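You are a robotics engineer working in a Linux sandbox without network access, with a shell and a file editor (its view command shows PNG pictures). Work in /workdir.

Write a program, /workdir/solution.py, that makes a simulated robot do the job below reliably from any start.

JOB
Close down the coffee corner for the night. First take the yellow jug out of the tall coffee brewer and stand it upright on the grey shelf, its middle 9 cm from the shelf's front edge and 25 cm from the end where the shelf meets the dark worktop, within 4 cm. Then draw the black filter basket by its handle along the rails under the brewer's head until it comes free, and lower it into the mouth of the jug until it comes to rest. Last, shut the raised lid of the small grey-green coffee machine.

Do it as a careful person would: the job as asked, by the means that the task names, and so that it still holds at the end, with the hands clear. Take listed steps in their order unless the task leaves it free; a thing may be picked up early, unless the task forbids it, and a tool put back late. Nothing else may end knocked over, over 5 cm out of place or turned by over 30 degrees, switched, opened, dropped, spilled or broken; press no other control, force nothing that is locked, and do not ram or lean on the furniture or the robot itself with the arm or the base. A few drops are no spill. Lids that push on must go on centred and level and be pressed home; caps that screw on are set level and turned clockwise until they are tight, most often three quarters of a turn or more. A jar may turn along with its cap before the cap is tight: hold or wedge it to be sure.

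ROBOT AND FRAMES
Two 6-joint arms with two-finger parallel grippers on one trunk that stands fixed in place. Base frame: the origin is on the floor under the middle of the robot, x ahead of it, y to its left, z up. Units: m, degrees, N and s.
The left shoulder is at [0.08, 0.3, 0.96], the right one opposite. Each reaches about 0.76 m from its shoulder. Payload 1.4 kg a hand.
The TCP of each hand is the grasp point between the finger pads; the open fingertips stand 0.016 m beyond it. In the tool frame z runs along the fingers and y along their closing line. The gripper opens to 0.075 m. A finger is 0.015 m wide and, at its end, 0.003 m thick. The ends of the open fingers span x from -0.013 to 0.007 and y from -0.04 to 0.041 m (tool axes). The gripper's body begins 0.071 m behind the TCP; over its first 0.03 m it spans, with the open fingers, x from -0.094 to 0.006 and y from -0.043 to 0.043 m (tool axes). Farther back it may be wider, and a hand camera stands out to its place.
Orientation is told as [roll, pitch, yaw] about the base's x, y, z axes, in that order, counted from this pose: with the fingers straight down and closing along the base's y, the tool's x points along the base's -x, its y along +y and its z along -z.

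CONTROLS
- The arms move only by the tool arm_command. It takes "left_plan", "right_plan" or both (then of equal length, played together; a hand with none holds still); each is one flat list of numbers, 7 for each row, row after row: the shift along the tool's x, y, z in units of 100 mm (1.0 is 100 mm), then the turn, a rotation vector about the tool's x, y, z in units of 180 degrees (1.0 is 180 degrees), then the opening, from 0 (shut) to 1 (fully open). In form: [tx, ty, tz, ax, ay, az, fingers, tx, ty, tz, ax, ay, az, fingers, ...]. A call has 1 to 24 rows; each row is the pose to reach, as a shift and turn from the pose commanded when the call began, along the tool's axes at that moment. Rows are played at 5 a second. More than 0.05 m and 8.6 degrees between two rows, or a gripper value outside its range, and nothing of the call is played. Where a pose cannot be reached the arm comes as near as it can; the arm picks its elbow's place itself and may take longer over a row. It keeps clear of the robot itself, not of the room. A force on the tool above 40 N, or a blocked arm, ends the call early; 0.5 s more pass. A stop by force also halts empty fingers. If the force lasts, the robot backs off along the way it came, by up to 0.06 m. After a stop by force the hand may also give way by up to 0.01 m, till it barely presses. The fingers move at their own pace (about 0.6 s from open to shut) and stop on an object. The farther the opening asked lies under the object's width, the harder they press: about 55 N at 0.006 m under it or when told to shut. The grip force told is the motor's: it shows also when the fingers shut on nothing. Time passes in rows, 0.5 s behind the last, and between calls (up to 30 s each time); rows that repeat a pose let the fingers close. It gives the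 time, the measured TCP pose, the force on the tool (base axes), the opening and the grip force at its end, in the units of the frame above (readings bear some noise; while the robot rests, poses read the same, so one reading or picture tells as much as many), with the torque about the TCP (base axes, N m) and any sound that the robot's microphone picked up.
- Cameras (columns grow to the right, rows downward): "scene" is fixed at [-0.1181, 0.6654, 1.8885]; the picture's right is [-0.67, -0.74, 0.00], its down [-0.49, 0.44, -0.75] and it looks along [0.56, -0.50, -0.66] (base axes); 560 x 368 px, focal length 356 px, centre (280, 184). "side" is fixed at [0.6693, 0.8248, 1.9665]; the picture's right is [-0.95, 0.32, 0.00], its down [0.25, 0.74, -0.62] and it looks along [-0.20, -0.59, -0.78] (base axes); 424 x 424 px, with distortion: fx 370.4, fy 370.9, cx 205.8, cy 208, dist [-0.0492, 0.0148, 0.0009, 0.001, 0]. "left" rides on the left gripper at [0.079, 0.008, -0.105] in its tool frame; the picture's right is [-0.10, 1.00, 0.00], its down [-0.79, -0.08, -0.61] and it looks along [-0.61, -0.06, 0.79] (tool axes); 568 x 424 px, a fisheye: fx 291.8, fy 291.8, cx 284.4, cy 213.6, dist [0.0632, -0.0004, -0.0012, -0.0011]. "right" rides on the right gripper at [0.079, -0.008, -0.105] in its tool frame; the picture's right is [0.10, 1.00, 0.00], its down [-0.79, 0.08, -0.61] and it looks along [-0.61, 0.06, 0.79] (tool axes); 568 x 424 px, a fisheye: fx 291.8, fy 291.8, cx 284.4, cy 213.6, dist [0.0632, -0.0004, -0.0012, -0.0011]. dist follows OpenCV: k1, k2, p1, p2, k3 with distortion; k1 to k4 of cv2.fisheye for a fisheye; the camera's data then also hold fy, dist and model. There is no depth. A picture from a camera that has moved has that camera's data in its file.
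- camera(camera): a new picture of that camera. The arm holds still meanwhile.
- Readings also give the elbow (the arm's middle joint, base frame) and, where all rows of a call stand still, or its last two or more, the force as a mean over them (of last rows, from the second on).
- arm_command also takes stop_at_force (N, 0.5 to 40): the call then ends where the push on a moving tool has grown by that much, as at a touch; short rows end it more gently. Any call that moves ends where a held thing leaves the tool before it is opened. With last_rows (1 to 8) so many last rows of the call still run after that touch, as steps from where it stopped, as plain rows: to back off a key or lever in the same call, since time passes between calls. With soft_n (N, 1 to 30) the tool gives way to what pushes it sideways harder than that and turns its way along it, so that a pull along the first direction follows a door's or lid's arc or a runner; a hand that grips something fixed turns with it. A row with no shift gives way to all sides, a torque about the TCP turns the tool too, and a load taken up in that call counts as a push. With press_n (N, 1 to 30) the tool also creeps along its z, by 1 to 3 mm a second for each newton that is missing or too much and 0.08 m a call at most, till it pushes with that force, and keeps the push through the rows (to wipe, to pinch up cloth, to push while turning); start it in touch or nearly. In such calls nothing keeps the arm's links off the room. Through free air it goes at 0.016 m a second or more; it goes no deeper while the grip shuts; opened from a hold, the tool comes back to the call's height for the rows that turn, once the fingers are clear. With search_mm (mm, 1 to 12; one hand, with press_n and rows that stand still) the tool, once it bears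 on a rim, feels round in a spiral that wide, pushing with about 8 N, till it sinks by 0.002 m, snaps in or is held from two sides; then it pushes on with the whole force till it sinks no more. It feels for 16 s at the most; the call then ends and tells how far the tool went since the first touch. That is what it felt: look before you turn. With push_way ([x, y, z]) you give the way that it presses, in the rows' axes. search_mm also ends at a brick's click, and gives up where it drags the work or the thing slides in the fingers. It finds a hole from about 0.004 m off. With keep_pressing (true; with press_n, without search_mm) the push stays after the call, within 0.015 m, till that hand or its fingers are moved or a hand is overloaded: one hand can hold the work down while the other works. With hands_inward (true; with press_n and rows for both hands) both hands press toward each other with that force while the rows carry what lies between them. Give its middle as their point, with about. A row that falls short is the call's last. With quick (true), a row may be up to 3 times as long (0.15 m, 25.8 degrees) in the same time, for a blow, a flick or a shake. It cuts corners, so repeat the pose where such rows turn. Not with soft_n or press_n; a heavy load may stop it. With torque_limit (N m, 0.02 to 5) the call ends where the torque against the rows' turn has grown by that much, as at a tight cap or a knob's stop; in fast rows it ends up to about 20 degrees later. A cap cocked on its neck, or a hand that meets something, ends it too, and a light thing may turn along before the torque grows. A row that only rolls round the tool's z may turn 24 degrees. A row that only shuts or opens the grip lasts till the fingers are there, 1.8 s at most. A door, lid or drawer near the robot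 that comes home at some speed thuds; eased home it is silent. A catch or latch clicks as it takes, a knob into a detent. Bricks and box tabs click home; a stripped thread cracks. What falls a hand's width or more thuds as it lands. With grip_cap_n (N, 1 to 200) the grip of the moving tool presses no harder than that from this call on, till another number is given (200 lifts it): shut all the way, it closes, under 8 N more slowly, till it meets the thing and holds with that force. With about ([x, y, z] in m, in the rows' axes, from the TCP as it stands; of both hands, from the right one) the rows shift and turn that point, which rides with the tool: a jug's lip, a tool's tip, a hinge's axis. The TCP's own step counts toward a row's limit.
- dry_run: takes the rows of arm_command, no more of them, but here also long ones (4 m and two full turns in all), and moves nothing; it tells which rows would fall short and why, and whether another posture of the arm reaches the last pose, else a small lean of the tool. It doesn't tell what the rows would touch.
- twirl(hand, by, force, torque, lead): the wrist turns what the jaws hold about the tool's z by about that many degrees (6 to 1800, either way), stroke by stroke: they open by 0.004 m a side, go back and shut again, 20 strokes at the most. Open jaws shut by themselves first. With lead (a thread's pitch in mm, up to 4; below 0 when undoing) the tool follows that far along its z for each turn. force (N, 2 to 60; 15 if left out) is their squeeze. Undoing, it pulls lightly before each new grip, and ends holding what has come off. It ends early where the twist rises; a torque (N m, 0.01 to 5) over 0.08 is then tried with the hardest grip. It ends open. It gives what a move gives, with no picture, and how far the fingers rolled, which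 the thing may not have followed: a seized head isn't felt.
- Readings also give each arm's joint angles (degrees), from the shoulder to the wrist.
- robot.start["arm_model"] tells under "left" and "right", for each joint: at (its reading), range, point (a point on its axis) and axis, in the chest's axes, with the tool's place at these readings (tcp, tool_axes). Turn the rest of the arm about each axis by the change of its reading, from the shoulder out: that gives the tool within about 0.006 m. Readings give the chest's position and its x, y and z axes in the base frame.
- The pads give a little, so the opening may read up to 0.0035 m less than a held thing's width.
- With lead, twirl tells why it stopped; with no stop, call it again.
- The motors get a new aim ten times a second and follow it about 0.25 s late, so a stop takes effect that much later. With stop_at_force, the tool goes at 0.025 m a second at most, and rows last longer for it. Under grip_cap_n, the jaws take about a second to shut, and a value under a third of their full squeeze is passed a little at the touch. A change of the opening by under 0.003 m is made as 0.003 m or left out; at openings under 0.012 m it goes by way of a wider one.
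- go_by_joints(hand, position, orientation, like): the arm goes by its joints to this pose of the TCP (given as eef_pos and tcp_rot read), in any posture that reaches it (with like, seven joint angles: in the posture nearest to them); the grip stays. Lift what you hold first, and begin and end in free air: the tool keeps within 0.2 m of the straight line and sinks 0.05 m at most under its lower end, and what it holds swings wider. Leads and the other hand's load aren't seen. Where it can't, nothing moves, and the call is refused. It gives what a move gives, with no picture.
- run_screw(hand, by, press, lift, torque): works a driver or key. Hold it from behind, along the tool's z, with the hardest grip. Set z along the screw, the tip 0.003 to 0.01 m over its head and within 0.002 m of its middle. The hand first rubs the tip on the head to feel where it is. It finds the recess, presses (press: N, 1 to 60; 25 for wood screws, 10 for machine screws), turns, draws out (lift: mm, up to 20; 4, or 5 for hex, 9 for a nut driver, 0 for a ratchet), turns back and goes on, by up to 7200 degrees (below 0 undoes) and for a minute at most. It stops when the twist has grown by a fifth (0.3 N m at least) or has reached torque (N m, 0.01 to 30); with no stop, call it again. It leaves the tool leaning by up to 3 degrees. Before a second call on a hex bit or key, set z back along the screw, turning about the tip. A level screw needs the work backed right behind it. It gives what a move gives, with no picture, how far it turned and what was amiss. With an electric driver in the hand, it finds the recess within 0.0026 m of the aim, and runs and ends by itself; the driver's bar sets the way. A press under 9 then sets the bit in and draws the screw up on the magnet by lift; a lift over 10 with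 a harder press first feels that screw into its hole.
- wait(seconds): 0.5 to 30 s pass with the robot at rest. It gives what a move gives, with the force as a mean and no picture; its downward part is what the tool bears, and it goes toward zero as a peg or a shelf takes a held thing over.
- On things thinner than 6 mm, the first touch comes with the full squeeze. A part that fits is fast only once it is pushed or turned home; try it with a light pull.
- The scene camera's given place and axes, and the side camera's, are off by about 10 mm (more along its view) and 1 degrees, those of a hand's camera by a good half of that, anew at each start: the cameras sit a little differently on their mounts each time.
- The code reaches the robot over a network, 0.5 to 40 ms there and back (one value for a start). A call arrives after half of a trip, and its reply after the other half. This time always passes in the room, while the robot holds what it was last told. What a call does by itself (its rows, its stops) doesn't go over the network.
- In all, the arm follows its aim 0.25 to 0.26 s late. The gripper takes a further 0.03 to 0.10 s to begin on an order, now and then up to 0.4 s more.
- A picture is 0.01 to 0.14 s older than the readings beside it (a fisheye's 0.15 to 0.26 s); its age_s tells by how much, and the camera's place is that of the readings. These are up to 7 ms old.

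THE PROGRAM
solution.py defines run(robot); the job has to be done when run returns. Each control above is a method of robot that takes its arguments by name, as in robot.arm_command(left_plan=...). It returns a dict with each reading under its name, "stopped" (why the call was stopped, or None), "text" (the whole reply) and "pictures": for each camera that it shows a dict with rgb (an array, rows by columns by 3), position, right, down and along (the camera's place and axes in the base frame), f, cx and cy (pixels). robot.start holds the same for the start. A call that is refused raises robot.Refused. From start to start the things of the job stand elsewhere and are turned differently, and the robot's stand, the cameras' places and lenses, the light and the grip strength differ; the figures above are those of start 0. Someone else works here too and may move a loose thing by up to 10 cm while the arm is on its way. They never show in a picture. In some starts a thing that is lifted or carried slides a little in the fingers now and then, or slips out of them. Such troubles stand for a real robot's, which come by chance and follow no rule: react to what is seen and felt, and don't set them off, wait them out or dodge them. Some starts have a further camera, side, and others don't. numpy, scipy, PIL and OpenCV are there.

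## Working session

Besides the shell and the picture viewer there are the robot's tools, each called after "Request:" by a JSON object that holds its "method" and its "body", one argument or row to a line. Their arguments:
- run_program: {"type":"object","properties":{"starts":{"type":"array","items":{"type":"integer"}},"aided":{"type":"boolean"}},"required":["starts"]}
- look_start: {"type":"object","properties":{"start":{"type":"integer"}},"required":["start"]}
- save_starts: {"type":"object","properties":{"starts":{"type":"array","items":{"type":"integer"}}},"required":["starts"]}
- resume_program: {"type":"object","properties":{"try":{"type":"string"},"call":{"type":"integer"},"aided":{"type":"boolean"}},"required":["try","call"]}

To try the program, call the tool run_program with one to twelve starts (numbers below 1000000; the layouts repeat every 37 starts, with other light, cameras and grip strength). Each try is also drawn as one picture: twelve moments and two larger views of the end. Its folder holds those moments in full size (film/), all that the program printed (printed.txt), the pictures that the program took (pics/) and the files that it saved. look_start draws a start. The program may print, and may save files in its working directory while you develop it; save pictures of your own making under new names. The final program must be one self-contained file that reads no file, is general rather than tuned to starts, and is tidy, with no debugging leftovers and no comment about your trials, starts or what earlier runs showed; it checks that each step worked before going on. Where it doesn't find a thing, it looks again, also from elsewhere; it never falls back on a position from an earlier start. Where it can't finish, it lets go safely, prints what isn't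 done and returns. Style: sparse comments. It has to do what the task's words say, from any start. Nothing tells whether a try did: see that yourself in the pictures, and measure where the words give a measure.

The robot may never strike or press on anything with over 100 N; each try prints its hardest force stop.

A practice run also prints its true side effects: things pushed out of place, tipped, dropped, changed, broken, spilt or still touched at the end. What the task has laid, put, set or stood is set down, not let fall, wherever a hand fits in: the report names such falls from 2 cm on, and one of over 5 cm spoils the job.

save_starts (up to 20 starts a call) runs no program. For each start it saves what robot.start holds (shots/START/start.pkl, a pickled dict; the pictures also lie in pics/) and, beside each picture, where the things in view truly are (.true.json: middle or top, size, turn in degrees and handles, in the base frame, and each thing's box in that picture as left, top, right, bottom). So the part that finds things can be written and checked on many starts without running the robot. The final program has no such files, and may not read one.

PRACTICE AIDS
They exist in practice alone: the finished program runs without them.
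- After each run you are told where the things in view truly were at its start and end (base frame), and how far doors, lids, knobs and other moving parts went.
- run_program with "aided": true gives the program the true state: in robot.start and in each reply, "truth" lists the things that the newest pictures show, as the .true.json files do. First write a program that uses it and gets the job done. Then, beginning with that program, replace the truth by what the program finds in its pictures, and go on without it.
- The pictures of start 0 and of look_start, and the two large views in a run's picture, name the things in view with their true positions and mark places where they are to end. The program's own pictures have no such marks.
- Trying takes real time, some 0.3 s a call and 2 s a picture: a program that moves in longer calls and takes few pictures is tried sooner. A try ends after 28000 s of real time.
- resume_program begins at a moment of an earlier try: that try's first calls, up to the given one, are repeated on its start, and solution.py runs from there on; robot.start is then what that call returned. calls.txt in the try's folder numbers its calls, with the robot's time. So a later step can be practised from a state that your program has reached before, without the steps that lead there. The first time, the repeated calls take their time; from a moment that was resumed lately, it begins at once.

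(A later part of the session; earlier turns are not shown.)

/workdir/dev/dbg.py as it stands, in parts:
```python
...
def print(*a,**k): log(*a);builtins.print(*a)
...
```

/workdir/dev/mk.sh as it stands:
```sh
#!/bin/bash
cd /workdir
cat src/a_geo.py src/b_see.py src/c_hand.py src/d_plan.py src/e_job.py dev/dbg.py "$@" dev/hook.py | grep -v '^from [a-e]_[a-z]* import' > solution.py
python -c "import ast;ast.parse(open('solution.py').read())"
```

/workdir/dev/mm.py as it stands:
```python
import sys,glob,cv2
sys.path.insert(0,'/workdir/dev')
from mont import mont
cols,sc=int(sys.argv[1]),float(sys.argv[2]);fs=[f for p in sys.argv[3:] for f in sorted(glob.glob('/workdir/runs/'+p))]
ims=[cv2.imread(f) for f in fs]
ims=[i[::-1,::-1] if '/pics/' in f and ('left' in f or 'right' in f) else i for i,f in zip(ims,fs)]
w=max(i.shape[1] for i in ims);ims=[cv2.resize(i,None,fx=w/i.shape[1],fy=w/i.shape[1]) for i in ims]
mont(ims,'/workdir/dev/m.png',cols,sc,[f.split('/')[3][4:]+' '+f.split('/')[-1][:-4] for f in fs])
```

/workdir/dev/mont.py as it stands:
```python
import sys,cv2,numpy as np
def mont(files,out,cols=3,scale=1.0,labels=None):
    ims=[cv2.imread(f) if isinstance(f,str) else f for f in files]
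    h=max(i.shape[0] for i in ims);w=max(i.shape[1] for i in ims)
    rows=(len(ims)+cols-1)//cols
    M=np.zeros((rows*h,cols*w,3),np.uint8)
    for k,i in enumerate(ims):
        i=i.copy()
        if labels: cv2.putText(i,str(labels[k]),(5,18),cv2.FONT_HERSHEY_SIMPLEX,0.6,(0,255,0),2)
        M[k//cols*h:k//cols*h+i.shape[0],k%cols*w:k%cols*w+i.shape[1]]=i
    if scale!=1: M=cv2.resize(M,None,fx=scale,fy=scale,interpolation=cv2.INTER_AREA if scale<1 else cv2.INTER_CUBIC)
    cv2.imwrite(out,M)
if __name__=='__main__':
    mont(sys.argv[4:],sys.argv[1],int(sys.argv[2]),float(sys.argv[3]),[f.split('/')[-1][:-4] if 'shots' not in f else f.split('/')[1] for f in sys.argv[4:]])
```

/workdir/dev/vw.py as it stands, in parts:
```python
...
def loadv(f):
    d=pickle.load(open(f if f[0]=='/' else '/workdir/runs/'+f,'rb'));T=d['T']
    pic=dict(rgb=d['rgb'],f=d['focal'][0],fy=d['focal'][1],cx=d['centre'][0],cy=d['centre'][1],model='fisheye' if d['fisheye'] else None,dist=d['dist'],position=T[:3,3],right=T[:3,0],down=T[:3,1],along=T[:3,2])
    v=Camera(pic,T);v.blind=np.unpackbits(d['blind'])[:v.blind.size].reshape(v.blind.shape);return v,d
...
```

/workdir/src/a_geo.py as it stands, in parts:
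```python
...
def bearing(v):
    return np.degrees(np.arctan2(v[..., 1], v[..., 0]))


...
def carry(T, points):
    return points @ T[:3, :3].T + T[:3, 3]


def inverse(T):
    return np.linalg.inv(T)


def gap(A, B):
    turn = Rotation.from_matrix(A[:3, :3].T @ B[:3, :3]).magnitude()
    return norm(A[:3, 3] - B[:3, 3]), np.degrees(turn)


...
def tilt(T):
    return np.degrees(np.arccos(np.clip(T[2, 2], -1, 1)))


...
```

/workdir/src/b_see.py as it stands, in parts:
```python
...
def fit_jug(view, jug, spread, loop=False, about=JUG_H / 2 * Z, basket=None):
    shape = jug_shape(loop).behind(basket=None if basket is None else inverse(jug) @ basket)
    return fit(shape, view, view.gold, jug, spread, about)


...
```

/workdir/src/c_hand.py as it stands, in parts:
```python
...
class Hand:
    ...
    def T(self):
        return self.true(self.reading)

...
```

```bash
cd /workdir && grep -n "" runs/032_start140/log.txt | sed -n '22,150p' | grep -v "fit jug .* yaw -\?0.0 " | cut -c1-190 | cut -d: -f2-
```

```text
-- park t 21.4
13 err [-0.7 -0.5  0.6] 0.8 right p [-0.161 -0.905  0.251] az,dip [-35.6  49.3] lag [-0.7 -0.5  0.6] F [-0.4, 1.0, -0.9] open 0.075 0.0
14 err [-0.2  1.9 -2.3] 0.9 left p [-0.216 -0.36   0.248] az,dip [-52.8  50.8] lag [-0.2  1.9 -2.3] F [-0.1, 3.2, -3.7] open 0.075 0.1
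15 align left 0.66 shift [ -5.3 -12.5  -5.4] turn [ 2.  -0.3 -0.6]
15   fit jug 0.75 [ 0.093 -0.777  0.028] yaw 5.7 tilt 0.0 toward 158 | was [ 0.094 -0.779  0.028] | 
15   fit jug 0.73 [ 0.095 -0.778  0.029] yaw 10.5 tilt 0.0 toward -46 | was [ 0.094 -0.778  0.029] | 
15   fit jug 0.82 [ 0.094 -0.779  0.029] yaw 10.5 tilt 0.0 toward -78 | was [ 0.094 -0.778  0.029] | 
15   fit jug 0.75 [ 0.093 -0.777  0.028] yaw 5.9 tilt 0.0 toward 171 | was [ 0.094 -0.778  0.029] | 
SURVEY [ 0.094 -0.779] 10 
-- move_jug t 28.1
PLAN right rim az,dip [-49.5  20. ] roll 0.0 G [-0.049 -0.038  0.184] -> yaw 77
-- park t 28.1
16 err [-1.1 -3.3 -3.9] 0.9 left p [-0.121 -0.098  0.246] az,dip [12.7 50.6] lag [-1.1 -3.3 -3.9] F [-1.2, -1.5, -3.8] open 0.075 0.0
17 err [-2.7 -2.5  1.4] 0.5 right p [-0.005 -0.763  0.254] az,dip [-49.5  20.4] lag [-2.7 -2.5  1.4] F [0.3, -1.5, -0.7] open 0.036 0.1
18 align right 0.42 shift [-12.7 -24.3  -1.7] turn [1.5 1.5 4.1]
18   fit jug 0.54 [ 0.089 -0.781  0.03 ] yaw 10.4 tilt 0.1 toward -25 | was [ 0.094 -0.779  0.028] | 
-- grasp t 36.2
19 err [-2.  -1.8  0.1] 0.7 right p [-0.009 -0.765  0.253] az,dip [-49.2  20.6] lag [-2.  -1.8  0.1] F [-1.9, -3.0, -2.4] open 0.036 0.0
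20 trim right p [-0.007 -0.763  0.253] az,dip [-49.6  20.1] lag [-2.1 -1.7 -0.1] F [-2.1, -3.9, -3.2] open 0.036 0.0
21 err [ 0.1  0.8 -0.2] 0.3 right p [ 0.029 -0.805  0.229] az,dip [-49.8  19.9] lag [ 0.1  0.8 -0.2] F [1.1, 1.1, 2.3] open 0.036 0.0
22 err [-1.7  0.6  7. ] 0.9 right p [ 0.046 -0.827  0.219] az,dip [-49.4  19.5] lag [-1.7  0.6  7. ] F [-0.2, 0.4, 1.7] open 0.036 0.1
23 trim right p [ 0.048 -0.827  0.211] az,dip [-49.9  20.1] lag [-1.4  1.6  5.8] F [1.0, 2.0, 1.9] open 0.036 0.0
24 grip 0.000 right p [ 0.049 -0.827  0.21 ] az,dip [-49.6  20.2] lag [-0.7  1.2  5. ] F [1.5, 1.3, 1.7] open 0.0126 53.4
25   fit jug 0.9 [ 0.083 -0.779  0.029] yaw 10.9 tilt 1.7 toward -24 | was [ 0.089 -0.781  0.028] | 
26 err [-2.1  0.8 -1.1] 0.9 right p [ 0.048 -0.826  0.214] az,dip [-49.5  19.3] lag [ -1.6   2.5 -17.5] F [1.4, 0.2, 0.7] open 0.0117 53.0
27   fit jug 0.93 [ 0.087 -0.786  0.032] yaw 9.9 tilt 1.5 toward 61 | was [ 0.084 -0.78   0.034] | 
28 err [-0.5  1.1 -1.5] 1.0 right p [ 0.003 -0.844  0.214] az,dip [-49.2  20.2] lag [ -0.6   2.6 -16.8] F [2.4, 2.7, 0.4] open 0.0105 53.1
29   fit jug 0.91 [ 0.049 -0.805  0.032] yaw 8.7 tilt 1.0 toward 114 | was [ 0.042 -0.8    0.033] | 
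30 err [-8.4  1.6 -6.7] 2.3 right p [ 0.032 -0.859  0.211] az,dip [-8.  23.3] lag [ -9.6   0.  -25.5] F [-3.6, 0.8, -4.5] open 0.0105 52.6
31   fit jug 0.87 [ 0.031 -0.798  0.029] yaw 49.8 tilt 2.1 toward 8 | was [ 0.031 -0.797  0.029] | 
32 err [-6.2  2.  -6.8] 1.8 right p [ 0.087 -0.856  0.209] az,dip [19.1 22.8] lag [ -5.8  -1.3 -23.9] F [-4.2, 2.2, -5.5] open 0.0105 52.5
33   fit jug 0.87 [ 0.063 -0.795  0.031] yaw 75.9 tilt 1.1 toward -39 | was [ 0.059 -0.797  0.029] | 
-- set_down t 57.0
34 err [-5.6  2.8  1.5] 0.9 right p [ 0.087 -0.855  0.209] az,dip [20.1 22.6] lag [ -5.5  -0.6 -15.5] F [0.2, 0.0, -0.4] open 0.0105 52.5
35 err [-5.5  2.2  0.7] 0.9 right p [ 0.087 -0.856  0.208] az,dip [20.1 22.7] lag [-5.5  2.2  0.7] F [-2.9, 1.1, 1.7] open 0.0103 53.2
-- let_go t 60.1
36 grip 0.036 right p [ 0.088 -0.855  0.209] az,dip [20.2 22.6] lag [-4.9  3.2  1.3] F [0.3, -0.3, -0.4] open 0.0364 0.1
37 err [ 4.   1.5 -6.8] 0.8 right p [ 0.014 -0.882  0.247] az,dip [20.  23.2] lag [ 4.   1.5 -6.8] F [0.7, 0.6, -1.4] open 0.0364 0.0
38 err [ 0.1  3.4 -1. ] 0.5 right p [-0.068 -0.87   0.267] az,dip [20.2 41.6] lag [ 0.1  3.4 -1. ] F [-2.8, 0.9, -4.3] open 0.075 0.0
39 align right 0.66 shift [ -9.  -16.2   0.4] turn [1.7 0.1 0.2]
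39   fit jug 0.75 [ 0.068 -0.787  0.029] yaw 71.9 tilt 0.1 toward 139 | was [ 0.07  -0.8    0.028] | 
39   fit jug 0.73 [ 0.067 -0.787  0.029] yaw 24.0 tilt 0.1 toward 128 | was [ 0.068 -0.787  0.029] | 
40 err [-0.2 -0.2 -0.9] 0.5 right p [-0.068 -0.737  0.267] az,dip [-19.4  42.2] lag [-0.2 -0.2 -0.9] F [-1.1, -2.3, -4.3] open 0.075 0.1
41 align right 0.68 shift [ -9.3 -15.   -2.7] turn [1.6 0.5 0.5]
41   fit jug 0.78 [ 0.069 -0.786  0.029] yaw 24.0 tilt 0.0 toward -51 | was [ 0.067 -0.787  0.028] | 
41   fit jug 0.76 [ 0.068 -0.787  0.029] yaw 71.8 tilt 0.1 toward 129 | was [ 0.069 -0.786  0.029] | 
41   fit jug 0.74 [ 0.069 -0.786  0.029] yaw 71.8 tilt 0.1 toward 67 | was [ 0.069 -0.786  0.029] | 
SURVEY [ 0.069 -0.786] 72 
-- move_jug t 70.0
PLAN right loop az,dip [-18.   0.] roll 0.0 G [ 0.109 -0.006  0.09 ] -> yaw 129
42 err [1.3 1.7 4.1] 0.6 right p [ 0.033 -0.658  0.122] az,dip [-18.2  -0.3] lag [1.3 1.7 4.1] F [0.9, -1.4, 2.3] open 0.0379 0.0
43 align right 0.47 shift [ -5.6 -17.3  -2.3] turn [0.1 0.2 1. ]
43   fit jug 0.58 [ 0.072 -0.787  0.028] yaw 73.2 tilt 0.1 toward -147 | was [ 0.069 -0.786  0.028] | 
-- grasp t 75.0
44 err [ 2.1  1.4 -0.9] 0.7 right p [ 0.035 -0.66   0.117] az,dip [-17.5  -0.1] lag [ 2.1  1.4 -0.9] F [4.0, 1.5, -0.8] open 0.0379 0.1
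45 trim right p [ 0.033 -0.661  0.119] az,dip [-16.8  -0.1] lag [1.5 1.7 0. ] F [1.7, 0.8, -0.3] open 0.0379 0.1
46 err [-6.   1.7 -3.2] 0.7 right p [ 0.104 -0.683  0.115] az,dip [-16.8   0.3] lag [-6.   1.7 -3.2] F [-9.4, -1.5, -0.7] open 0.0378 0.1
47 trim right p [ 0.109 -0.686  0.115] az,dip [-16.8   0.7] lag [-7.   0.3 -6.6] F [-8.0, -1.2, -1.3] open 0.0379 0.0
48 trim right p [ 0.11  -0.686  0.115] az,dip [-17.    0.8] lag [ -7.   -1.  -10.1] F [-8.3, -1.0, -1.1] open 0.0378 0.1
49 grip 0.000 right p [ 0.11  -0.686  0.116] az,dip [-17.2   0.5] lag [-6.2 -1.1 -8.5] F [-6.2, -1.1, 1.0] open 0.0147 53.5
50   fit jug 0.71 [ 0.076 -0.786  0.028] yaw 73.9 tilt 1.1 toward -138 | was [ 0.072 -0.787  0.028] | 
51 err [-0.1  0.6 -5.4] 0.8 right p [ 0.109 -0.686  0.116] az,dip [-17.6   1.7] lag [ -1.2   1.4 -19.6] F [-0.4, -0.9, -4.5] open 0.0147 52.9
52   fit jug 0.62 [ 0.072 -0.787  0.03 ] yaw 73.5 tilt 0.7 toward 7 | was [ 0.072 -0.787  0.03 ] | 
53 err [ 1.8  2.  -5. ] 1.6 right p [ 0.068 -0.693  0.117] az,dip [-9.2  2.3] lag [ -0.    2.8 -19.6] F [3.1, 1.8, -1.7] open 0.0147 52.3
54   fit jug 0.74 [ 0.046 -0.8    0.033] yaw 82.4 tilt 1.5 toward 52 | was [ 0.045 -0.799  0.032] | 
55 err [ 1.5  0.7 -3.2] 1.2 right p [ 0.03  -0.693  0.118] az,dip [10.   2.5] lag [ -1.6   1.6 -21.1] F [3.3, 1.5, -1.2] open 0.0147 52.8
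56   fit jug 0.62 [ 0.045 -0.8    0.032] yaw 103.1 tilt 1.9 toward 20 | was [ 0.044 -0.8    0.033] | 
57 err [-0.4  0.4 -4.2] 1.5 right p [ 0.008 -0.712  0.118] az,dip [34.8  2. ] lag [ -4.2   1.9 -21.6] F [-2.7, 0.6, -3.2] open 0.0147 52.5
58   fit jug 0.62 [ 0.068 -0.801  0.031] yaw 126.8 tilt 1.2 toward -157 | was [ 0.067 -0.801  0.031] | 
-- set_down t 93.9
59 err [0.3 0.1 2.4] 0.9 right p [ 0.01  -0.712  0.118] az,dip [36.3  3. ] lag [ -3.9   1.6 -14.8] F [-1.0, 0.4, -5.0] open 0.0147 53.0
60 err [ 0.5 -0.   2.5] 0.3 right p [ 0.01  -0.712  0.118] az,dip [36.5  3. ] lag [ 0.5 -0.   2.5] F [-0.9, 1.1, 1.0] open 0.0147 52.9
-- let_go t 97.0
61 grip 0.038 right p [ 0.01  -0.712  0.118] az,dip [36.5  3. ] lag [0.6 0.2 2.8] F [-0.2, 0.5, 1.6] open 0.0376 0.0
62 err [2.3 0.5 3.4] 0.3 right p [-0.052 -0.759  0.126] az,dip [36.3  2.8] lag [2.3 0.5 3.4] F [2.9, 0.3, 0.0] open 0.0376 0.1
63 err [-0.7  1.3  0.6] 0.2 right p [-0.069 -0.872  0.269] az,dip [20.3 41.9] lag [-0.7  1.3  0.6] F [-1.8, 2.5, -4.5] open 0.0747 0.0
64 align right 0.53 shift [ -8.7 -14.7   0.5] turn [1.9 0.1 0.2]
64   fit jug 0.71 [ 0.063 -0.799  0.028] yaw 127.3 tilt 0.1 toward 113 | was [ 0.07  -0.8    0.028] | 
64   fit jug 0.71 [ 0.062 -0.799  0.028] yaw 126.2 tilt 0.1 toward 112 | was [ 0.06  -0.8    0.028] | 
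65 err [ 0.2  2.7 -4. ] 0.5 right p [-0.068 -0.734  0.264] az,dip [-19.6  42.1] lag [ 0.2  2.7 -4. ] F [-0.9, -1.6, -2.9] open 0.0747 0.0
66 align right 0.51 shift [-12.3 -12.   -3.4] turn [1.9 0.7 0.2]
66   fit jug 0.8 [ 0.057 -0.797  0.027] yaw 126.5 tilt 0.1 toward -54 | was [ 0.062 -0.799  0.028] | 
66   fit jug 0.71 [ 0.062 -0.799  0.028] yaw 126.2 tilt 0.1 toward 115 | was [ 0.06  -0.799  0.028] | 
66   fit jug 0.81 [ 0.057 -0.797  0.027] yaw 126.5 tilt 0.1 toward -56 | was [ 0.06  -0.799  0.028] | 
SURVEY [ 0.061 -0.799] 126 
-- move_jug t 106.4
PLAN left loop az,dip [-44.   0.] roll 0.0 G [ 0.103 -0.001  0.125] -> yaw 136
-- park t 106.4
67 err [0.9 1.3 1. ] 0.6 right p [-0.159 -0.903  0.251] az,dip [-35.1  49.5] lag [0.9 1.3 1. ] F [0.4, 0.8, 1.8] open 0.0747 0.0
68 err [-1.2  6.1 -0.3] 0.7 left p [-0.058 -0.654  0.153] az,dip [-43.6   0.5] lag [-1.2  6.1 -0.3] F [-1.7, 5.2, 0.7] open 0.0499 0.0
69 align left 0.54 shift [ -8.4 -13.2  -9.1] turn [3.2 0.4 0.4]
69   fit jug 0.56 [ 0.063 -0.805  0.028] yaw 126.0 tilt 0.0 toward -139 | was [ 0.061 -0.799  0.028] | 
-- grasp t 115.7
70 err [-3.5  2.7  0.6] 0.4 left p [-0.058 -0.662  0.154] az,dip [-44.    0.3] lag [-3.5  2.7  0.6] F [-2.6, 2.9, -0.9] open 0.0499 0.1
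71 trim left p [-0.055 -0.666  0.153] az,dip [-43.8   0. ] lag [-3.4  1.6  0.4] F [-3.0, 4.2, 1.0] open 0.0499 0.1
72 err [-2.7  2.9  4.7] 0.8 left p [ 0.    -0.718  0.158] az,dip [-43.8  -0.8] lag [-2.7  2.9  4.7] F [-4.5, 5.1, -0.4] open 0.0499 0.1
73 trim left p [ 0.003 -0.722  0.153] az,dip [-44.1   0. ] lag [-2.1  1.6  5. ] F [-3.2, 4.6, -0.2] open 0.0499 0.1
74 grip 0.000 left p [ 0.003 -0.722  0.153] az,dip [-44.    0.5] lag [-2.1  1.3  4.6] F [-3.0, 4.1, 1.5] open 0.0138 52.5
75   fit jug 0.69 [ 0.065 -0.801  0.036] yaw 127.0 tilt 1.4 toward 163 | was [ 0.063 -0.805  0.028] | 
76 err [ 0.7  2.4 -4.5] 1.1 left p [ 0.006 -0.724  0.162] az,dip [-44.5   2.7] lag [  1.7   1.3 -40.8] F [-1.0, -0.8, -4.3] open 0.0138 53.0
77   fit jug 0.69 [ 0.063 -0.799  0.042] yaw 126.4 tilt 1.3 toward -63 | was [ 0.063 -0.8    0.041] | 
78 err [-1.9 -3.1 -3.2] 1.4 left p [-0.1   -0.679  0.174] az,dip [-45.4   2.7] lag [ -1.5  -3.3 -33.4] F [2.0, -5.4, -0.7] open 0.0145 53.3
79   fit jug 0.49 [-0.036 -0.74   0.042] yaw 131.4 tilt 3.3 toward -49 | was [-0.044 -0.755  0.055] | 
81 err [-28.6 -22.5 -14.8] 14.2 left p [-0.027 -0.249  0.148] az,dip [-58.5   2.3] lag [-30.7 -23.7 -27.4] F [-10.5, -2.5, -0.4] open 0.0159 53.2
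82   fit jug 0.26 [-0.011 -0.345  0.015] yaw 114.9 tilt 13.6 toward 9 | was [-0.001 -0.338  0.019] | 
83 err [-42.8 -32.6  -2.4] 20.5 left p [-0.017 -0.23   0.14 ] az,dip [-55.    2.4] lag [-45.  -33.8 -17. ] F [-10.6, 4.1, 7.6] open 0.0169 53.1
84   fit jug 0.24 [-0.004 -0.334  0.018] yaw 117.4 tilt 17.4 toward 28 | was [ 0.009 -0.321  0.012] | 
-- set_down t 141.1
85 err [-43.3 -34.9   5.6] 19.9 left p [-0.018 -0.233  0.133] az,dip [-55.3   1.8] lag [-45.9 -36.2  -8.6] F [-12.9, 3.1, 11.3] open 0.0178 52.6
86 err [-43.7 -35.7   0.6] 20.3 left p [-0.018 -0.233  0.128] az,dip [-55.3   1.9] lag [-43.7 -35.7   0.6] F [-10.9, 2.9, 11.7] open 0.0181 53.0
-- let_go t 144.4
  SOUND 87 ['heard: thud']
87 grip 0.050 left p [ 0.023 -0.201  0.128] az,dip [-41.7  -0.2] lag [-2.7 -2.9  0.4] F [-1.0, -1.1, 1.6] open 0.0501 0.0
88 err [ 2.5  1.7 -0.7] 0.2 left p [-0.035 -0.146  0.127] az,dip [-41.5  -0.1] lag [ 2.5  1.7 -0.7] F [3.5, -0.3, 0.7] open 0.0501 0.1
89 err [-0.6  1.8  0.6] 0.4 left p [-0.098 -0.317  0.241] az,dip [19.7 35.3] lag [-0.6  1.8  0.6] F [-0.9, 3.9, -4.6] open 0.075 0.1
90 align left 0.64 shift [ -9.9 -10.3  -7.4] turn [ 2.4 -0.6 -1.3]
90   fit jug 0.0 [ 0.099 -0.26  -0.   ] yaw 136.0 tilt 0.0 toward -87 | was [ 0.099 -0.259  0.   ] | 
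91 err [0.1 0.5 0.6] 0.7 left p [-0.098 -0.181  0.269] az,dip [-19.3  41.7] lag [0.1 0.5 0.6] F [-1.0, -1.7, -3.3] open 0.075 0.0
92 align left 0.54 shift [-11.  -16.3  -8.3] turn [ 0.3  0.5 -0.4]
92   fit jug 0.0 [ 0.099 -0.259 -0.   ] yaw 136.0 tilt 0.0 toward -178 | was [ 0.099 -0.259  0.   ] | 
-- park t 154.1
93 err [ 0.3 -2.2  1.9] 1.1 left p [-0.12  -0.097  0.252] az,dip [12.6 49.3] lag [ 0.3 -2.2  1.9] F [0.1, -0.7, 0.5] open 0.075 0.0
```

View /workdir/runs/032_start140/film.png

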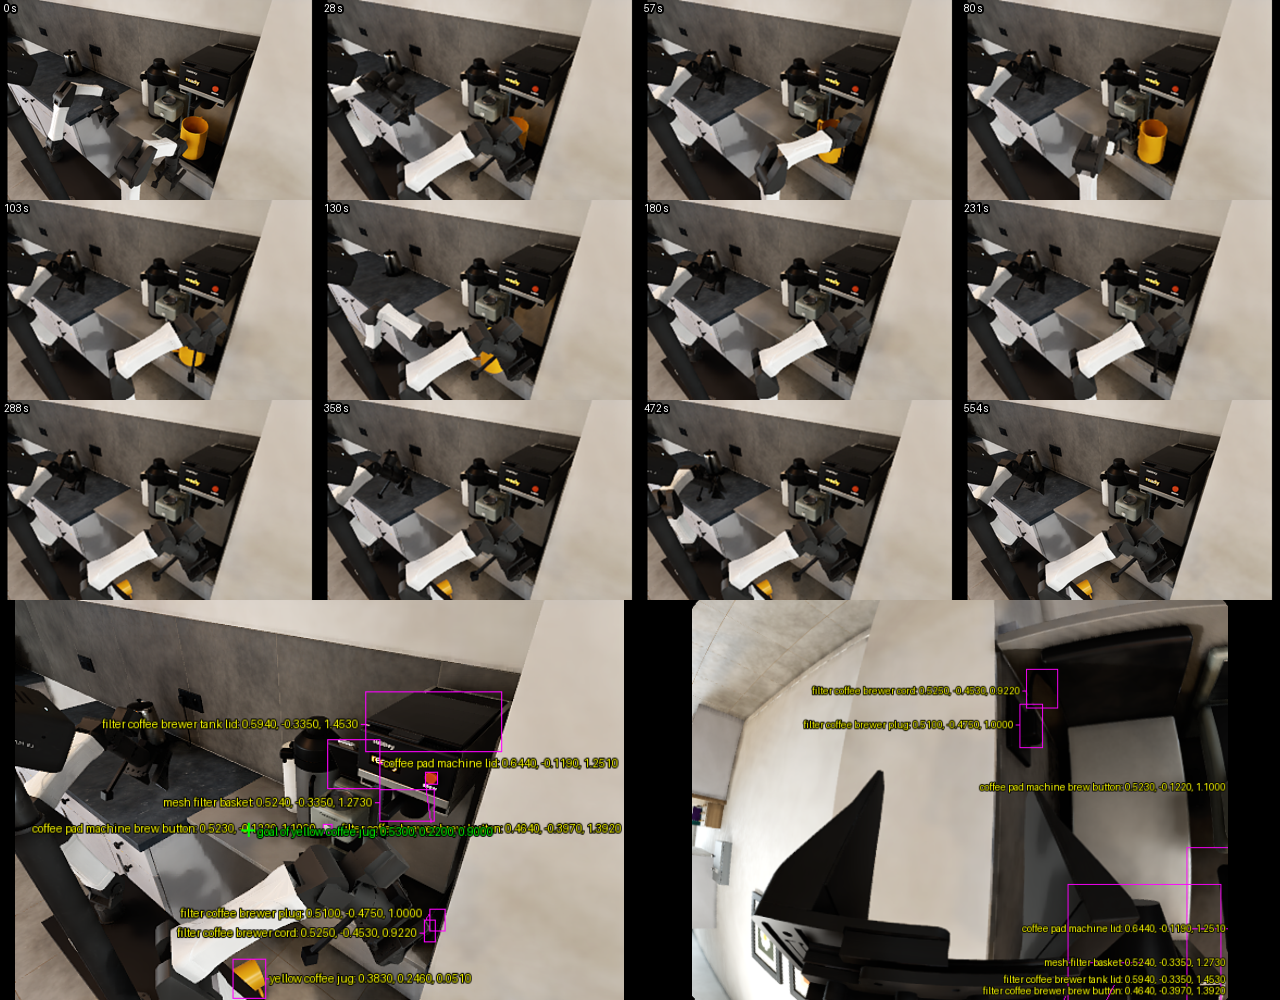

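```bash
cd /workdir && ls runs/032_start140 | grep -E "v0(7[5-9]|8[0-9]).*jpg" && python dev/mm.py 2 0.55 '032_start140/v077_jug.jpg' '032_start140/v079_jug.jpg' '032_start140/v082_jug.jpg' '032_start140/v084_jug.jpg'; ls runs/032_start140/film; grep -h "err" runs/0[23][0-9]_*/log.txt | grep -E "open 0.01[0-9]* (4|5|6)[0-9]" | python -c "
import sys,re,numpy as np
L=[]
for l in sys.stdin:
    m=re.search(r'err \[([^\]]*)\] ([0-9.]+)',l)
    v=np.array(m.group(1).split(),float);L.append((np.hypot(*v[:2]),v[2],float(m.group(2))))
L=np.array(L);print(len(L));print(np.sort(L[:,0])[-14:]);print(np.sort(L[:,1])[:8],np.sort(L[:,1])[-5:]);print(np.sort(L[:,2])[-14:])"
```

```text
v075_jug.jpg
v077_jug.jpg
v079_jug.jpg
v082_jug.jpg
v084_jug.jpg
00_0s.png
01_28s.png
02_57s.png
03_80s.png
04_103s.png
05_130s.png
06_180s.png
07_231s.png
08_288s.png
09_358s.png
10_472s.png
11_554s.png
494
[ 15.10926868  15.33949152  16.24130537  16.25945879  17.8058979
  18.70401027  20.53606584  26.47508262  36.38969634  53.80148697
  55.6138472   56.42853888 110.80685899 111.71114537]
[-23.6 -22.4 -22.1 -20.6 -18.9 -17.9 -17.6 -17.3] [16.6 17.  18.6 19.9 20.3]
[ 4.2  4.4  4.5  4.6  4.6  4.6  4.9  4.9 14.2 19.9 19.9 20.  20.3 20.5]
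```

View /workdir/dev/m.png

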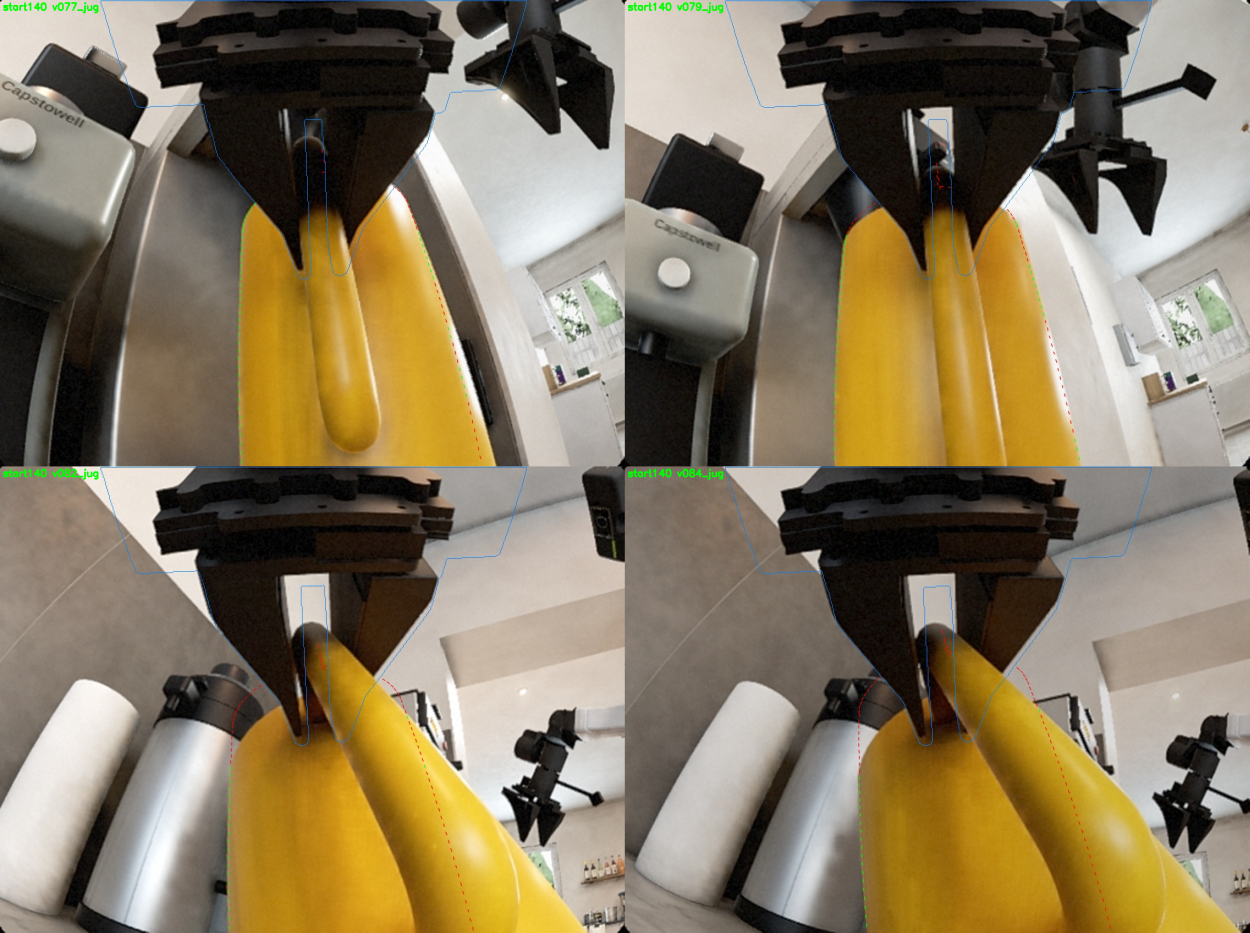

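```bash
cd /workdir && cat dev/vw.py | head -40; cat > dev/p7.py <<'EOF'
def test(robot):
    r=robot.camera(camera='left')
    for t in r['truth']:
        if 'jug' in t['name']: print({k:t[k] for k in t if k not in('box',)})
    print(r.get('left_eef_pos'),r.get('left_opening'))
EOF
dev/mk.sh dev/p7.py
```

```text
import sys,pickle,glob,time;sys.path.insert(0,'/workdir/src');sys.path.insert(0,'/workdir/dev')
from d_plan import *
from mont import mont
np.set_printoptions(precision=3,suppress=True,linewidth=170)
def loadv(f):
    d=pickle.load(open(f if f[0]=='/' else '/workdir/runs/'+f,'rb'));T=d['T']
    pic=dict(rgb=d['rgb'],f=d['focal'][0],fy=d['focal'][1],cx=d['centre'][0],cy=d['centre'][1],model='fisheye' if d['fisheye'] else None,dist=d['dist'],position=T[:3,3],right=T[:3,0],down=T[:3,1],along=T[:3,2])
    v=Camera(pic,T);v.blind=np.unpackbits(d['blind'])[:v.blind.size].reshape(v.blind.shape);return v,d
src=open('/workdir/dev/dbg.py').read();exec(src[src.index('def ang('):])
```

Request:
{"method": "resume_program", "body": {
  "try": "032_start140",
  "call": 79,
  "aided": true
}}

```text
start 140: the program ran to its end; ended at 130 s after 1 calls; force stops 0; side effects: yellow jug is still touched; picture: runs/033_start140/film.png
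truly, at the start (base frame, m): yellow coffee jug middle [0.561, -0.306, 1.023], turned 6.0 degrees; coffee shelf top [0.55, 0.1, 0.9], turned -90.0 degrees; mesh filter basket middle [0.524, -0.335, 1.273], turned -90.0 degrees; coffee pad machine lid middle [0.637, -0.118, 1.251], turned to 60.0 degrees (shut 0.0, open 95.0); filter coffee brewer cord middle [0.525, -0.453, 0.922]; filter coffee brewer plug middle [0.51, -0.475, 1.0], turned -180.0 degrees; coffee pad machine brew button middle [0.516, -0.118, 1.1], slid to -0.0 (shut 0.0, open 0.004); coffee pad machine middle [0.647, -0.118, 1.035], turned -90.0 degrees; kitchen roll middle [0.765, 0.2, 1.027], turned -90.0 degrees; coffee drawers top drawer middle [0.461, 0.679, 0.766], slid to 0.0 (shut 0.0, open 0.39); steel airpot middle [0.684, 0.066, 1.052], turned -152.0 degrees
truly, at the end (base frame, m): yellow coffee jug middle [0.39, -0.258, 1.021], turned 134.0 degrees; coffee shelf top [0.55, 0.1, 0.9], turned -90.0 degrees; mesh filter basket middle [0.524, -0.335, 1.273], turned -90.0 degrees; coffee pad machine lid middle [0.644, -0.119, 1.251], turned to 59.9 degrees (shut 0.0, open 95.0); coffee pad machine brew button middle [0.523, -0.122, 1.1], slid to -0.0 (shut 0.0, open 0.004); filter coffee brewer plug middle [0.51, -0.475, 1.0], turned -180.0 degrees; filter coffee brewer brew button middle [0.464, -0.397, 1.392], slid to -0.0 (shut 0.0, open 0.004); coffee pad machine middle [0.655, -0.119, 1.035], turned -89.0 degrees; filter coffee brewer cord middle [0.525, -0.453, 0.922]; pad machine water tank middle [0.75, -0.117, 1.038], turned -89.0 degrees; filter coffee brewer tank lid middle [0.594, -0.335, 1.453], turned to -0.0 degrees (shut 0.0, open 100.0)
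truly, parts that move: coffee pad machine lid turns from 0 (shut) to 95 (open) degrees: 60 at the start, 59.9 to 60 on the way, 59.9 at the end; coffee pad machine brew button slides from 0 (shut) to 4 (open) mm: -0 at the start, -0 to -0 on the way, -0 at the end; coffee drawers top drawer slides from 0 (shut) to 390 (open) mm: 0 at the start, 0 to 0 on the way, 0 at the end; filter coffee brewer brew button slides from 0 (shut) to 4 (open) mm: -0 at the start, -0 to -0 on the way, -0 at the end; filter coffee brewer tank lid turns from 0 (shut) to 100 (open) degrees: -0 at the start, -0 to -0 on the way, -0 at the end; steel airpot lid turns from 0 (shut) to 105 (open) degrees: -0 at the start, -0 to -0 on the way, -0 at the end; steel airpot pump button slides from 0 (shut) to 32 (open) mm: -0 at the start, -0 to -0 on the way, -0 at the end
{'name': 'yellow coffee jug', 'centre': [0.39, -0.258, 1.021], 'size': [0.185, 0.133, 0.19], 'yaw': 134.0, 'tilt': 2, 'foot_top_z': [0.923, 1.119], 'handles': [[0.332, -0.2, 1.029]]}
None None
```

Request:
{"method": "resume_program", "body": {
  "try": "032_start140",
  "call": 82,
  "aided": true
}}

```text
start 140: the program ran to its end; ended at 139 s after 1 calls; force stops 0; side effects: yellow jug is still touched; picture: runs/034_start140/film.png
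truly, at the start (base frame, m): yellow coffee jug middle [0.561, -0.306, 1.023], turned 6.0 degrees; coffee shelf top [0.55, 0.1, 0.9], turned -90.0 degrees; mesh filter basket middle [0.524, -0.335, 1.273], turned -90.0 degrees; coffee pad machine lid middle [0.637, -0.118, 1.251], turned to 60.0 degrees (shut 0.0, open 95.0); filter coffee brewer cord middle [0.525, -0.453, 0.922]; filter coffee brewer plug middle [0.51, -0.475, 1.0], turned -180.0 degrees; coffee pad machine brew button middle [0.516, -0.118, 1.1], slid to -0.0 (shut 0.0, open 0.004); coffee pad machine middle [0.647, -0.118, 1.035], turned -90.0 degrees; kitchen roll middle [0.765, 0.2, 1.027], turned -90.0 degrees; coffee drawers top drawer middle [0.461, 0.679, 0.766], slid to 0.0 (shut 0.0, open 0.39); steel airpot middle [0.684, 0.066, 1.052], turned -152.0 degrees
truly, at the end (base frame, m): yellow coffee jug middle [0.402, 0.173, 0.989], turned 109.0 degrees; coffee shelf top [0.55, 0.1, 0.9], turned -90.0 degrees; mesh filter basket middle [0.524, -0.335, 1.273], turned -90.0 degrees; coffee pad machine lid middle [0.644, -0.119, 1.251], turned to 59.9 degrees (shut 0.0, open 95.0); filter coffee brewer plug middle [0.51, -0.475, 1.0], turned -180.0 degrees; filter coffee brewer brew button middle [0.464, -0.397, 1.392], slid to -0.0 (shut 0.0, open 0.004); filter coffee brewer cord middle [0.525, -0.453, 0.922]; steel airpot middle [0.684, 0.066, 1.052], turned -152.0 degrees; coffee pad machine brew button middle [0.523, -0.122, 1.1], slid to -0.0 (shut 0.0, open 0.004); kitchen roll middle [0.765, 0.2, 1.027], turned -90.0 degrees; steel airpot lid middle [0.715, 0.063, 1.23], turned to -0.0 degrees (shut 0.0, open 105.0); coffee pad machine middle [0.655, -0.119, 1.035], turned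 -89.0 degrees; steel airpot pump button middle [0.715, 0.063, 1.288], slid to -0.0 (shut 0.0, open 0.032); filter coffee brewer tank lid middle [0.594, -0.335, 1.453], turned to -0.0 degrees (shut 0.0, open 100.0)
truly, parts that move: coffee pad machine lid turns from 0 (shut) to 95 (open) degrees: 60 at the start, 59.9 to 60 on the way, 59.9 at the end; coffee pad machine brew button slides from 0 (shut) to 4 (open) mm: -0 at the start, -0 to -0 on the way, -0 at the end; coffee drawers top drawer slides from 0 (shut) to 390 (open) mm: 0 at the start, 0 to 0 on the way, 0 at the end; filter coffee brewer brew button slides from 0 (shut) to 4 (open) mm: -0 at the start, -0 to -0 on the way, -0 at the end; filter coffee brewer tank lid turns from 0 (shut) to 100 (open) degrees: -0 at the start, -0 to -0 on the way, -0 at the end; steel airpot lid turns from 0 (shut) to 105 (open) degrees: -0 at the start, -0 to -0 on the way, -0 at the end; steel airpot pump button slides from 0 (shut) to 32 (open) mm: -0 at the start, -0 to -0 on the way, -0 at the end
{'name': 'yellow coffee jug', 'centre': [0.402, 0.173, 0.989], 'size': [0.185, 0.133, 0.19], 'yaw': 109.0, 'tilt': 32, 'foot_top_z': [0.849, 1.129], 'handles': [[0.382, 0.242, 1.029]]}
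None None
```

```bash
cd /workdir && cat > dev/t6.py <<'EOF'
from vw import *
import re
# slide of the jug along the bar, as fitted, over all stored in-hand pictures
rows=[]
for run in sorted(glob.glob('/workdir/runs/03[12]_*')+glob.glob('/workdir/runs/025_*')):
    out=[]
    for f in sorted(glob.glob(run+'/v*_jug.pkl')):
        d=pickle.load(open(f,'rb'))
        if list(d['spread'])==[0.004, 0.004, 0.006, 0.05, 0.05, 0.05]:
            D=inverse(d['prior'])@d['fit'];a=d['about'];s=carry(D,a)-a
            out.append('%s:%+.0f/%.0f'%(f[-11:-8],1000*s[2],gap(d['prior'],d['fit'])[1]))
    print(run[-12:],' '.join(out))
EOF
cd dev && python t6.py
```

```text
025_start111 023:+2/1 026:-0/0 028:-3/3 031:-1/4 033:-0/1
025_start112 028:+0/2 030:-0/1 032:-0/0 034:-0/1 036:+0/0 052:+1/3 056:-0/1 058:+0/2 061:-0/0 063:-0/1
025_start113 027:-0/1 029:-0/2 031:-0/3 033:-1/1 035:+0/0 051:+2/5 053:-1/0 055:+1/3 058:-0/1 060:-0/1
025_start114 021:+5/1 025:+0/0 027:-3/2 030:-0/5 032:-1/1
025_start115 029:-2/2 032:+1/1 034:+2/2 036:-2/2 038:+1/1 055:+1/5 058:+0/1 060:-0/1 063:-2/3 065:-0/1
025_start116 026:+0/1 028:-4/1 030:-0/0 032:-0/1 034:+1/2 052:-1/0 054:+1/1 056:-6/7 059:-9/4 061:-0/2
025_start117 027:+0/2 030:-0/1 032:+0/0 034:-0/1 036:-0/1 054:+1/4 056:-0/2 058:+1/4 061:-0/1 063:-0/1
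025_start118 027:+0/0 029:-1/2 031:-0/1 033:-0/1 035:-2/3 052:+2/1 073:-0/5 076:-0/4 078:+0/1 081:-0/1 083:-0/2 106:-1/1 108:-10/3 110:-1/1 112:-1/0
025_start119 021:+4/2 023:+4/2 025:+3/1 027:+0/0 029:-0/1 048:-0/3 050:-0/0 052:-0/1 055:+0/1 057:+0/1
025_start120 024:+1/1 027:+0/0 029:+0/1 032:-0/1 034:-0/1
025_start121 020:+7/2 024:+1/3 026:+1/1 029:-0/0 031:-6/2
025_start122 020:+2/2 024:+1/0 026:-1/0 029:-1/6 031:+3/1
031_start116 025:+1/0 027:-1/1 029:-5/2 031:-1/1 033:+0/0 052:+2/1 056:+1/2 058:+2/4 061:+1/1 063:+1/2
031_start118 027:-0/2 029:-0/1 031:+0/1 033:-0/1 035:+0/1 053:+6/1 058:+3/1 060:-7/6 063:-3/1 065:-0/0
/031_start55 023:+0/2 025:-0/1 027:+1/1 029:+0/1 031:+1/0 048:+1/2 052:-0/2 054:+0/1 057:-0/2 059:-0/0
032_start123 020:+3/2 023:+0/0 025:+2/1 028:-3/4 030:+3/1
032_start127 023:-1/2 025:-0/0 027:+0/1 030:-9/13 032:-0/2
032_start129 023:+1/3 025:-1/1 027:+0/2 029:+0/0 031:+1/0 048:+0/4 050:+0/1 052:+0/1 055:-0/2 057:-0/1
032_start130 024:+4/2 027:+1/0 029:-3/1 032:+3/1 034:+1/0
032_start131 024:+3/1 026:+0/1 028:+1/3 031:-1/1 033:-1/3
032_start132 020:+2/2 022:+0/0 024:-0/1 027:+0/1 029:-0/0
032_start137 028:+2/1 030:-0/2 032:-1/3 034:-0/0 036:+0/0 053:+1/6 055:-1/1 057:+2/3 060:-0/2 062:+0/1
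032_start140 025:+2/2 027:-1/2 029:-1/2 031:+1/1 033:+2/1 050:+1/1 052:+0/0 054:-0/1 056:-1/2 058:+0/3 075:+6/2 077:+1/0 079:-10/6 082:-3/4 084:+1/6
032_start141 020:+6/2 023:+3/1 025:-2/2 028:+0/1 030:-0/1
032_start143 020:+2/1 023:-0/0 025:-5/9 028:-1/9 030:+1/1
032_start144 024:+1/1 026:+0/0 028:+2/0 031:-1/0 033:+0/0
032_start148 023:+1/1 025:-0/0 027:+0/1 030:-0/2 032:+0/0
```

```bash
cd /workdir/dev && cat > t6.py <<'EOF'
from vw import *
from multiprocessing import Pool
def job(f):
    v,d=loadv(f)
    if list(d.get('spread',[]))!=[0.004, 0.004, 0.006, 0.05, 0.05, 0.05]: return None
    a=d['about'];P=d['prior']
    if a[2]>.17: return None
    axis=P[:3,:3].T@v.T[:3,0]
    out=[]
    for sp in (np.array(d['spread']),np.r_[.003,.003,.014,.05+.06*abs(axis)],np.r_[.006,.006,.02,.15+.15*abs(axis)]):
        m,J=fit_jug(v,P,sp,True,a)
        D=inverse(P)@J;s=carry(D,a)-a
        out.append((m,1000*s[2],1000*np.hypot(*s[:2]),tilt(D),bearing(D[:3,0]),1000*(J[2,3]-P[2,3])))
    return f[14:],np.array(out)
fs=sorted(glob.glob('/workdir/runs/03[12]_*/v*_jug.pkl')+glob.glob('/workdir/runs/025_*/v*_jug.pkl'))
R=[r for r in Pool(8).map(job,fs) if r]
pickle.dump(R,open('t6.pkl','wb'))
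A=np.array([r[1] for r in R]);print(len(A),'mean match',A[:,:,0].mean(0))
for n,o in R:
    if abs(o[1,5]-o[0,5])>5 or abs(o[2,5]-o[1,5])>8 or o[1,0]<.5 or abs(o[1,1])>8:
        print(n[:17],' | '.join('%.2f s%+3.0f l%2.0f t%2.0f y%+3.0f z%+3.0f'%tuple(x) for x in o))
EOF
OMP_NUM_THREADS=1 python t6.py; nproc
```

```text
150 mean match [0.679 0.685 0.691]
025_start113/v051 0.47 s +2 l 4 t 3 y +3 z -1 | 0.47 s +1 l 2 t 4 y +4 z -2 | 0.52 s -1 l 2 t 6 y +5 z -6
025_start114/v021 0.43 s +5 l 1 t 1 y -1 z +3 | 0.44 s +5 l 1 t 1 y -1 z +3 | 0.29 s +4 l 3 t 2 y -0 z +3
025_start114/v025 0.45 s +0 l 1 t 0 y -0 z -0 | 0.45 s +0 l 1 t 0 y -0 z -0 | 0.45 s +0 l 2 t 0 y -1 z -0
025_start116/v059 0.67 s -9 l 4 t 4 y +0 z-10 | 0.68 s-10 l 4 t 5 y +1 z-10 | 0.72 s-10 l 5 t 5 y +0 z-10
025_start118/v108 0.69 s-10 l 1 t 3 y -1 z-13 | 0.75 s-12 l 2 t 3 y -1 z-14 | 0.75 s-13 l 2 t 3 y -1 z-14
025_start119/v021 0.31 s +4 l 3 t 2 y -1 z +3 | 0.37 s +5 l 1 t 1 y -1 z +5 | 0.31 s +4 l 2 t 2 y -2 z +4
025_start119/v023 0.36 s +4 l 2 t 2 y -0 z +2 | 0.44 s +6 l 1 t 2 y -0 z +3 | 0.37 s +3 l 2 t 4 y -2 z +2
025_start121/v020 0.49 s +7 l 3 t 2 y +2 z +7 | 0.47 s +7 l 3 t 2 y +2 z +6 | 0.54 s +8 l 7 t 3 y +3 z +5
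031_start116/v052 0.49 s +2 l 4 t 1 y -0 z +1 | 0.39 s +2 l 2 t 1 y +1 z +1 | 0.38 s+13 l 6 t 4 y +5 z +7
031_start116/v056 0.49 s +1 l 3 t 1 y -1 z +3 | 0.48 s +5 l 2 t 1 y -0 z +4 | 0.51 s +1 l 4 t 2 y -1 z +3
031_start116/v063 0.27 s +1 l 1 t 2 y +1 z +2 | 0.49 s +0 l 1 t 1 y -1 z +0 | 0.30 s +1 l 2 t 3 y +3 z -3
031_start118/v053 0.64 s +6 l 3 t 1 y +0 z +4 | 0.67 s +9 l 3 t 2 y +0 z +5 | 0.68 s +9 l 3 t 2 y +0 z +5
031_start118/v060 0.73 s -7 l 2 t 2 y -6 z -9 | 0.75 s -9 l 2 t 2 y -6 z -9 | 0.76 s -9 l 2 t 2 y -6 z-10
032_start127/v032 0.52 s -0 l 2 t 2 y +0 z -3 | 0.58 s +9 l 0 t 5 y -0 z +1 | 0.67 s+18 l 7 t 6 y +1 z +8
032_start132/v027 0.69 s +0 l 1 t 1 y +0 z -1 | 0.70 s+10 l 1 t 1 y +0 z +8 | 0.69 s +0 l 1 t 1 y +0 z -1
032_start140/v075 0.69 s +6 l 4 t 1 y +1 z +8 | 0.71 s +8 l 4 t 1 y +1 z +9 | 0.57 s-23 l 3 t 1 y +1 z-22
032_start140/v079 0.49 s-10 l 7 t 2 y +6 z-13 | 0.66 s-22 l 5 t 3 y +8 z-18 | 0.72 s-23 l 3 t 4 y +9 z-17
032_start140/v082 0.26 s -3 l 7 t 3 y -3 z -4 | 0.39 s-24 l 6 t 9 y -5 z-32 | 0.43 s-16 l12 t18 y -8 z-29
032_start140/v084 0.24 s +1 l 6 t 3 y -5 z +7 | 0.29 s-24 l 5 t 3 y -6 z-19 | 0.32 s+30 l17 t35 y-14 z+14
032_start141/v020 0.45 s +6 l 5 t 1 y -2 z +6 | 0.50 s +6 l 0 t 3 y +1 z +4 | 0.49 s +6 l 6 t 1 y -3 z +5
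2
```

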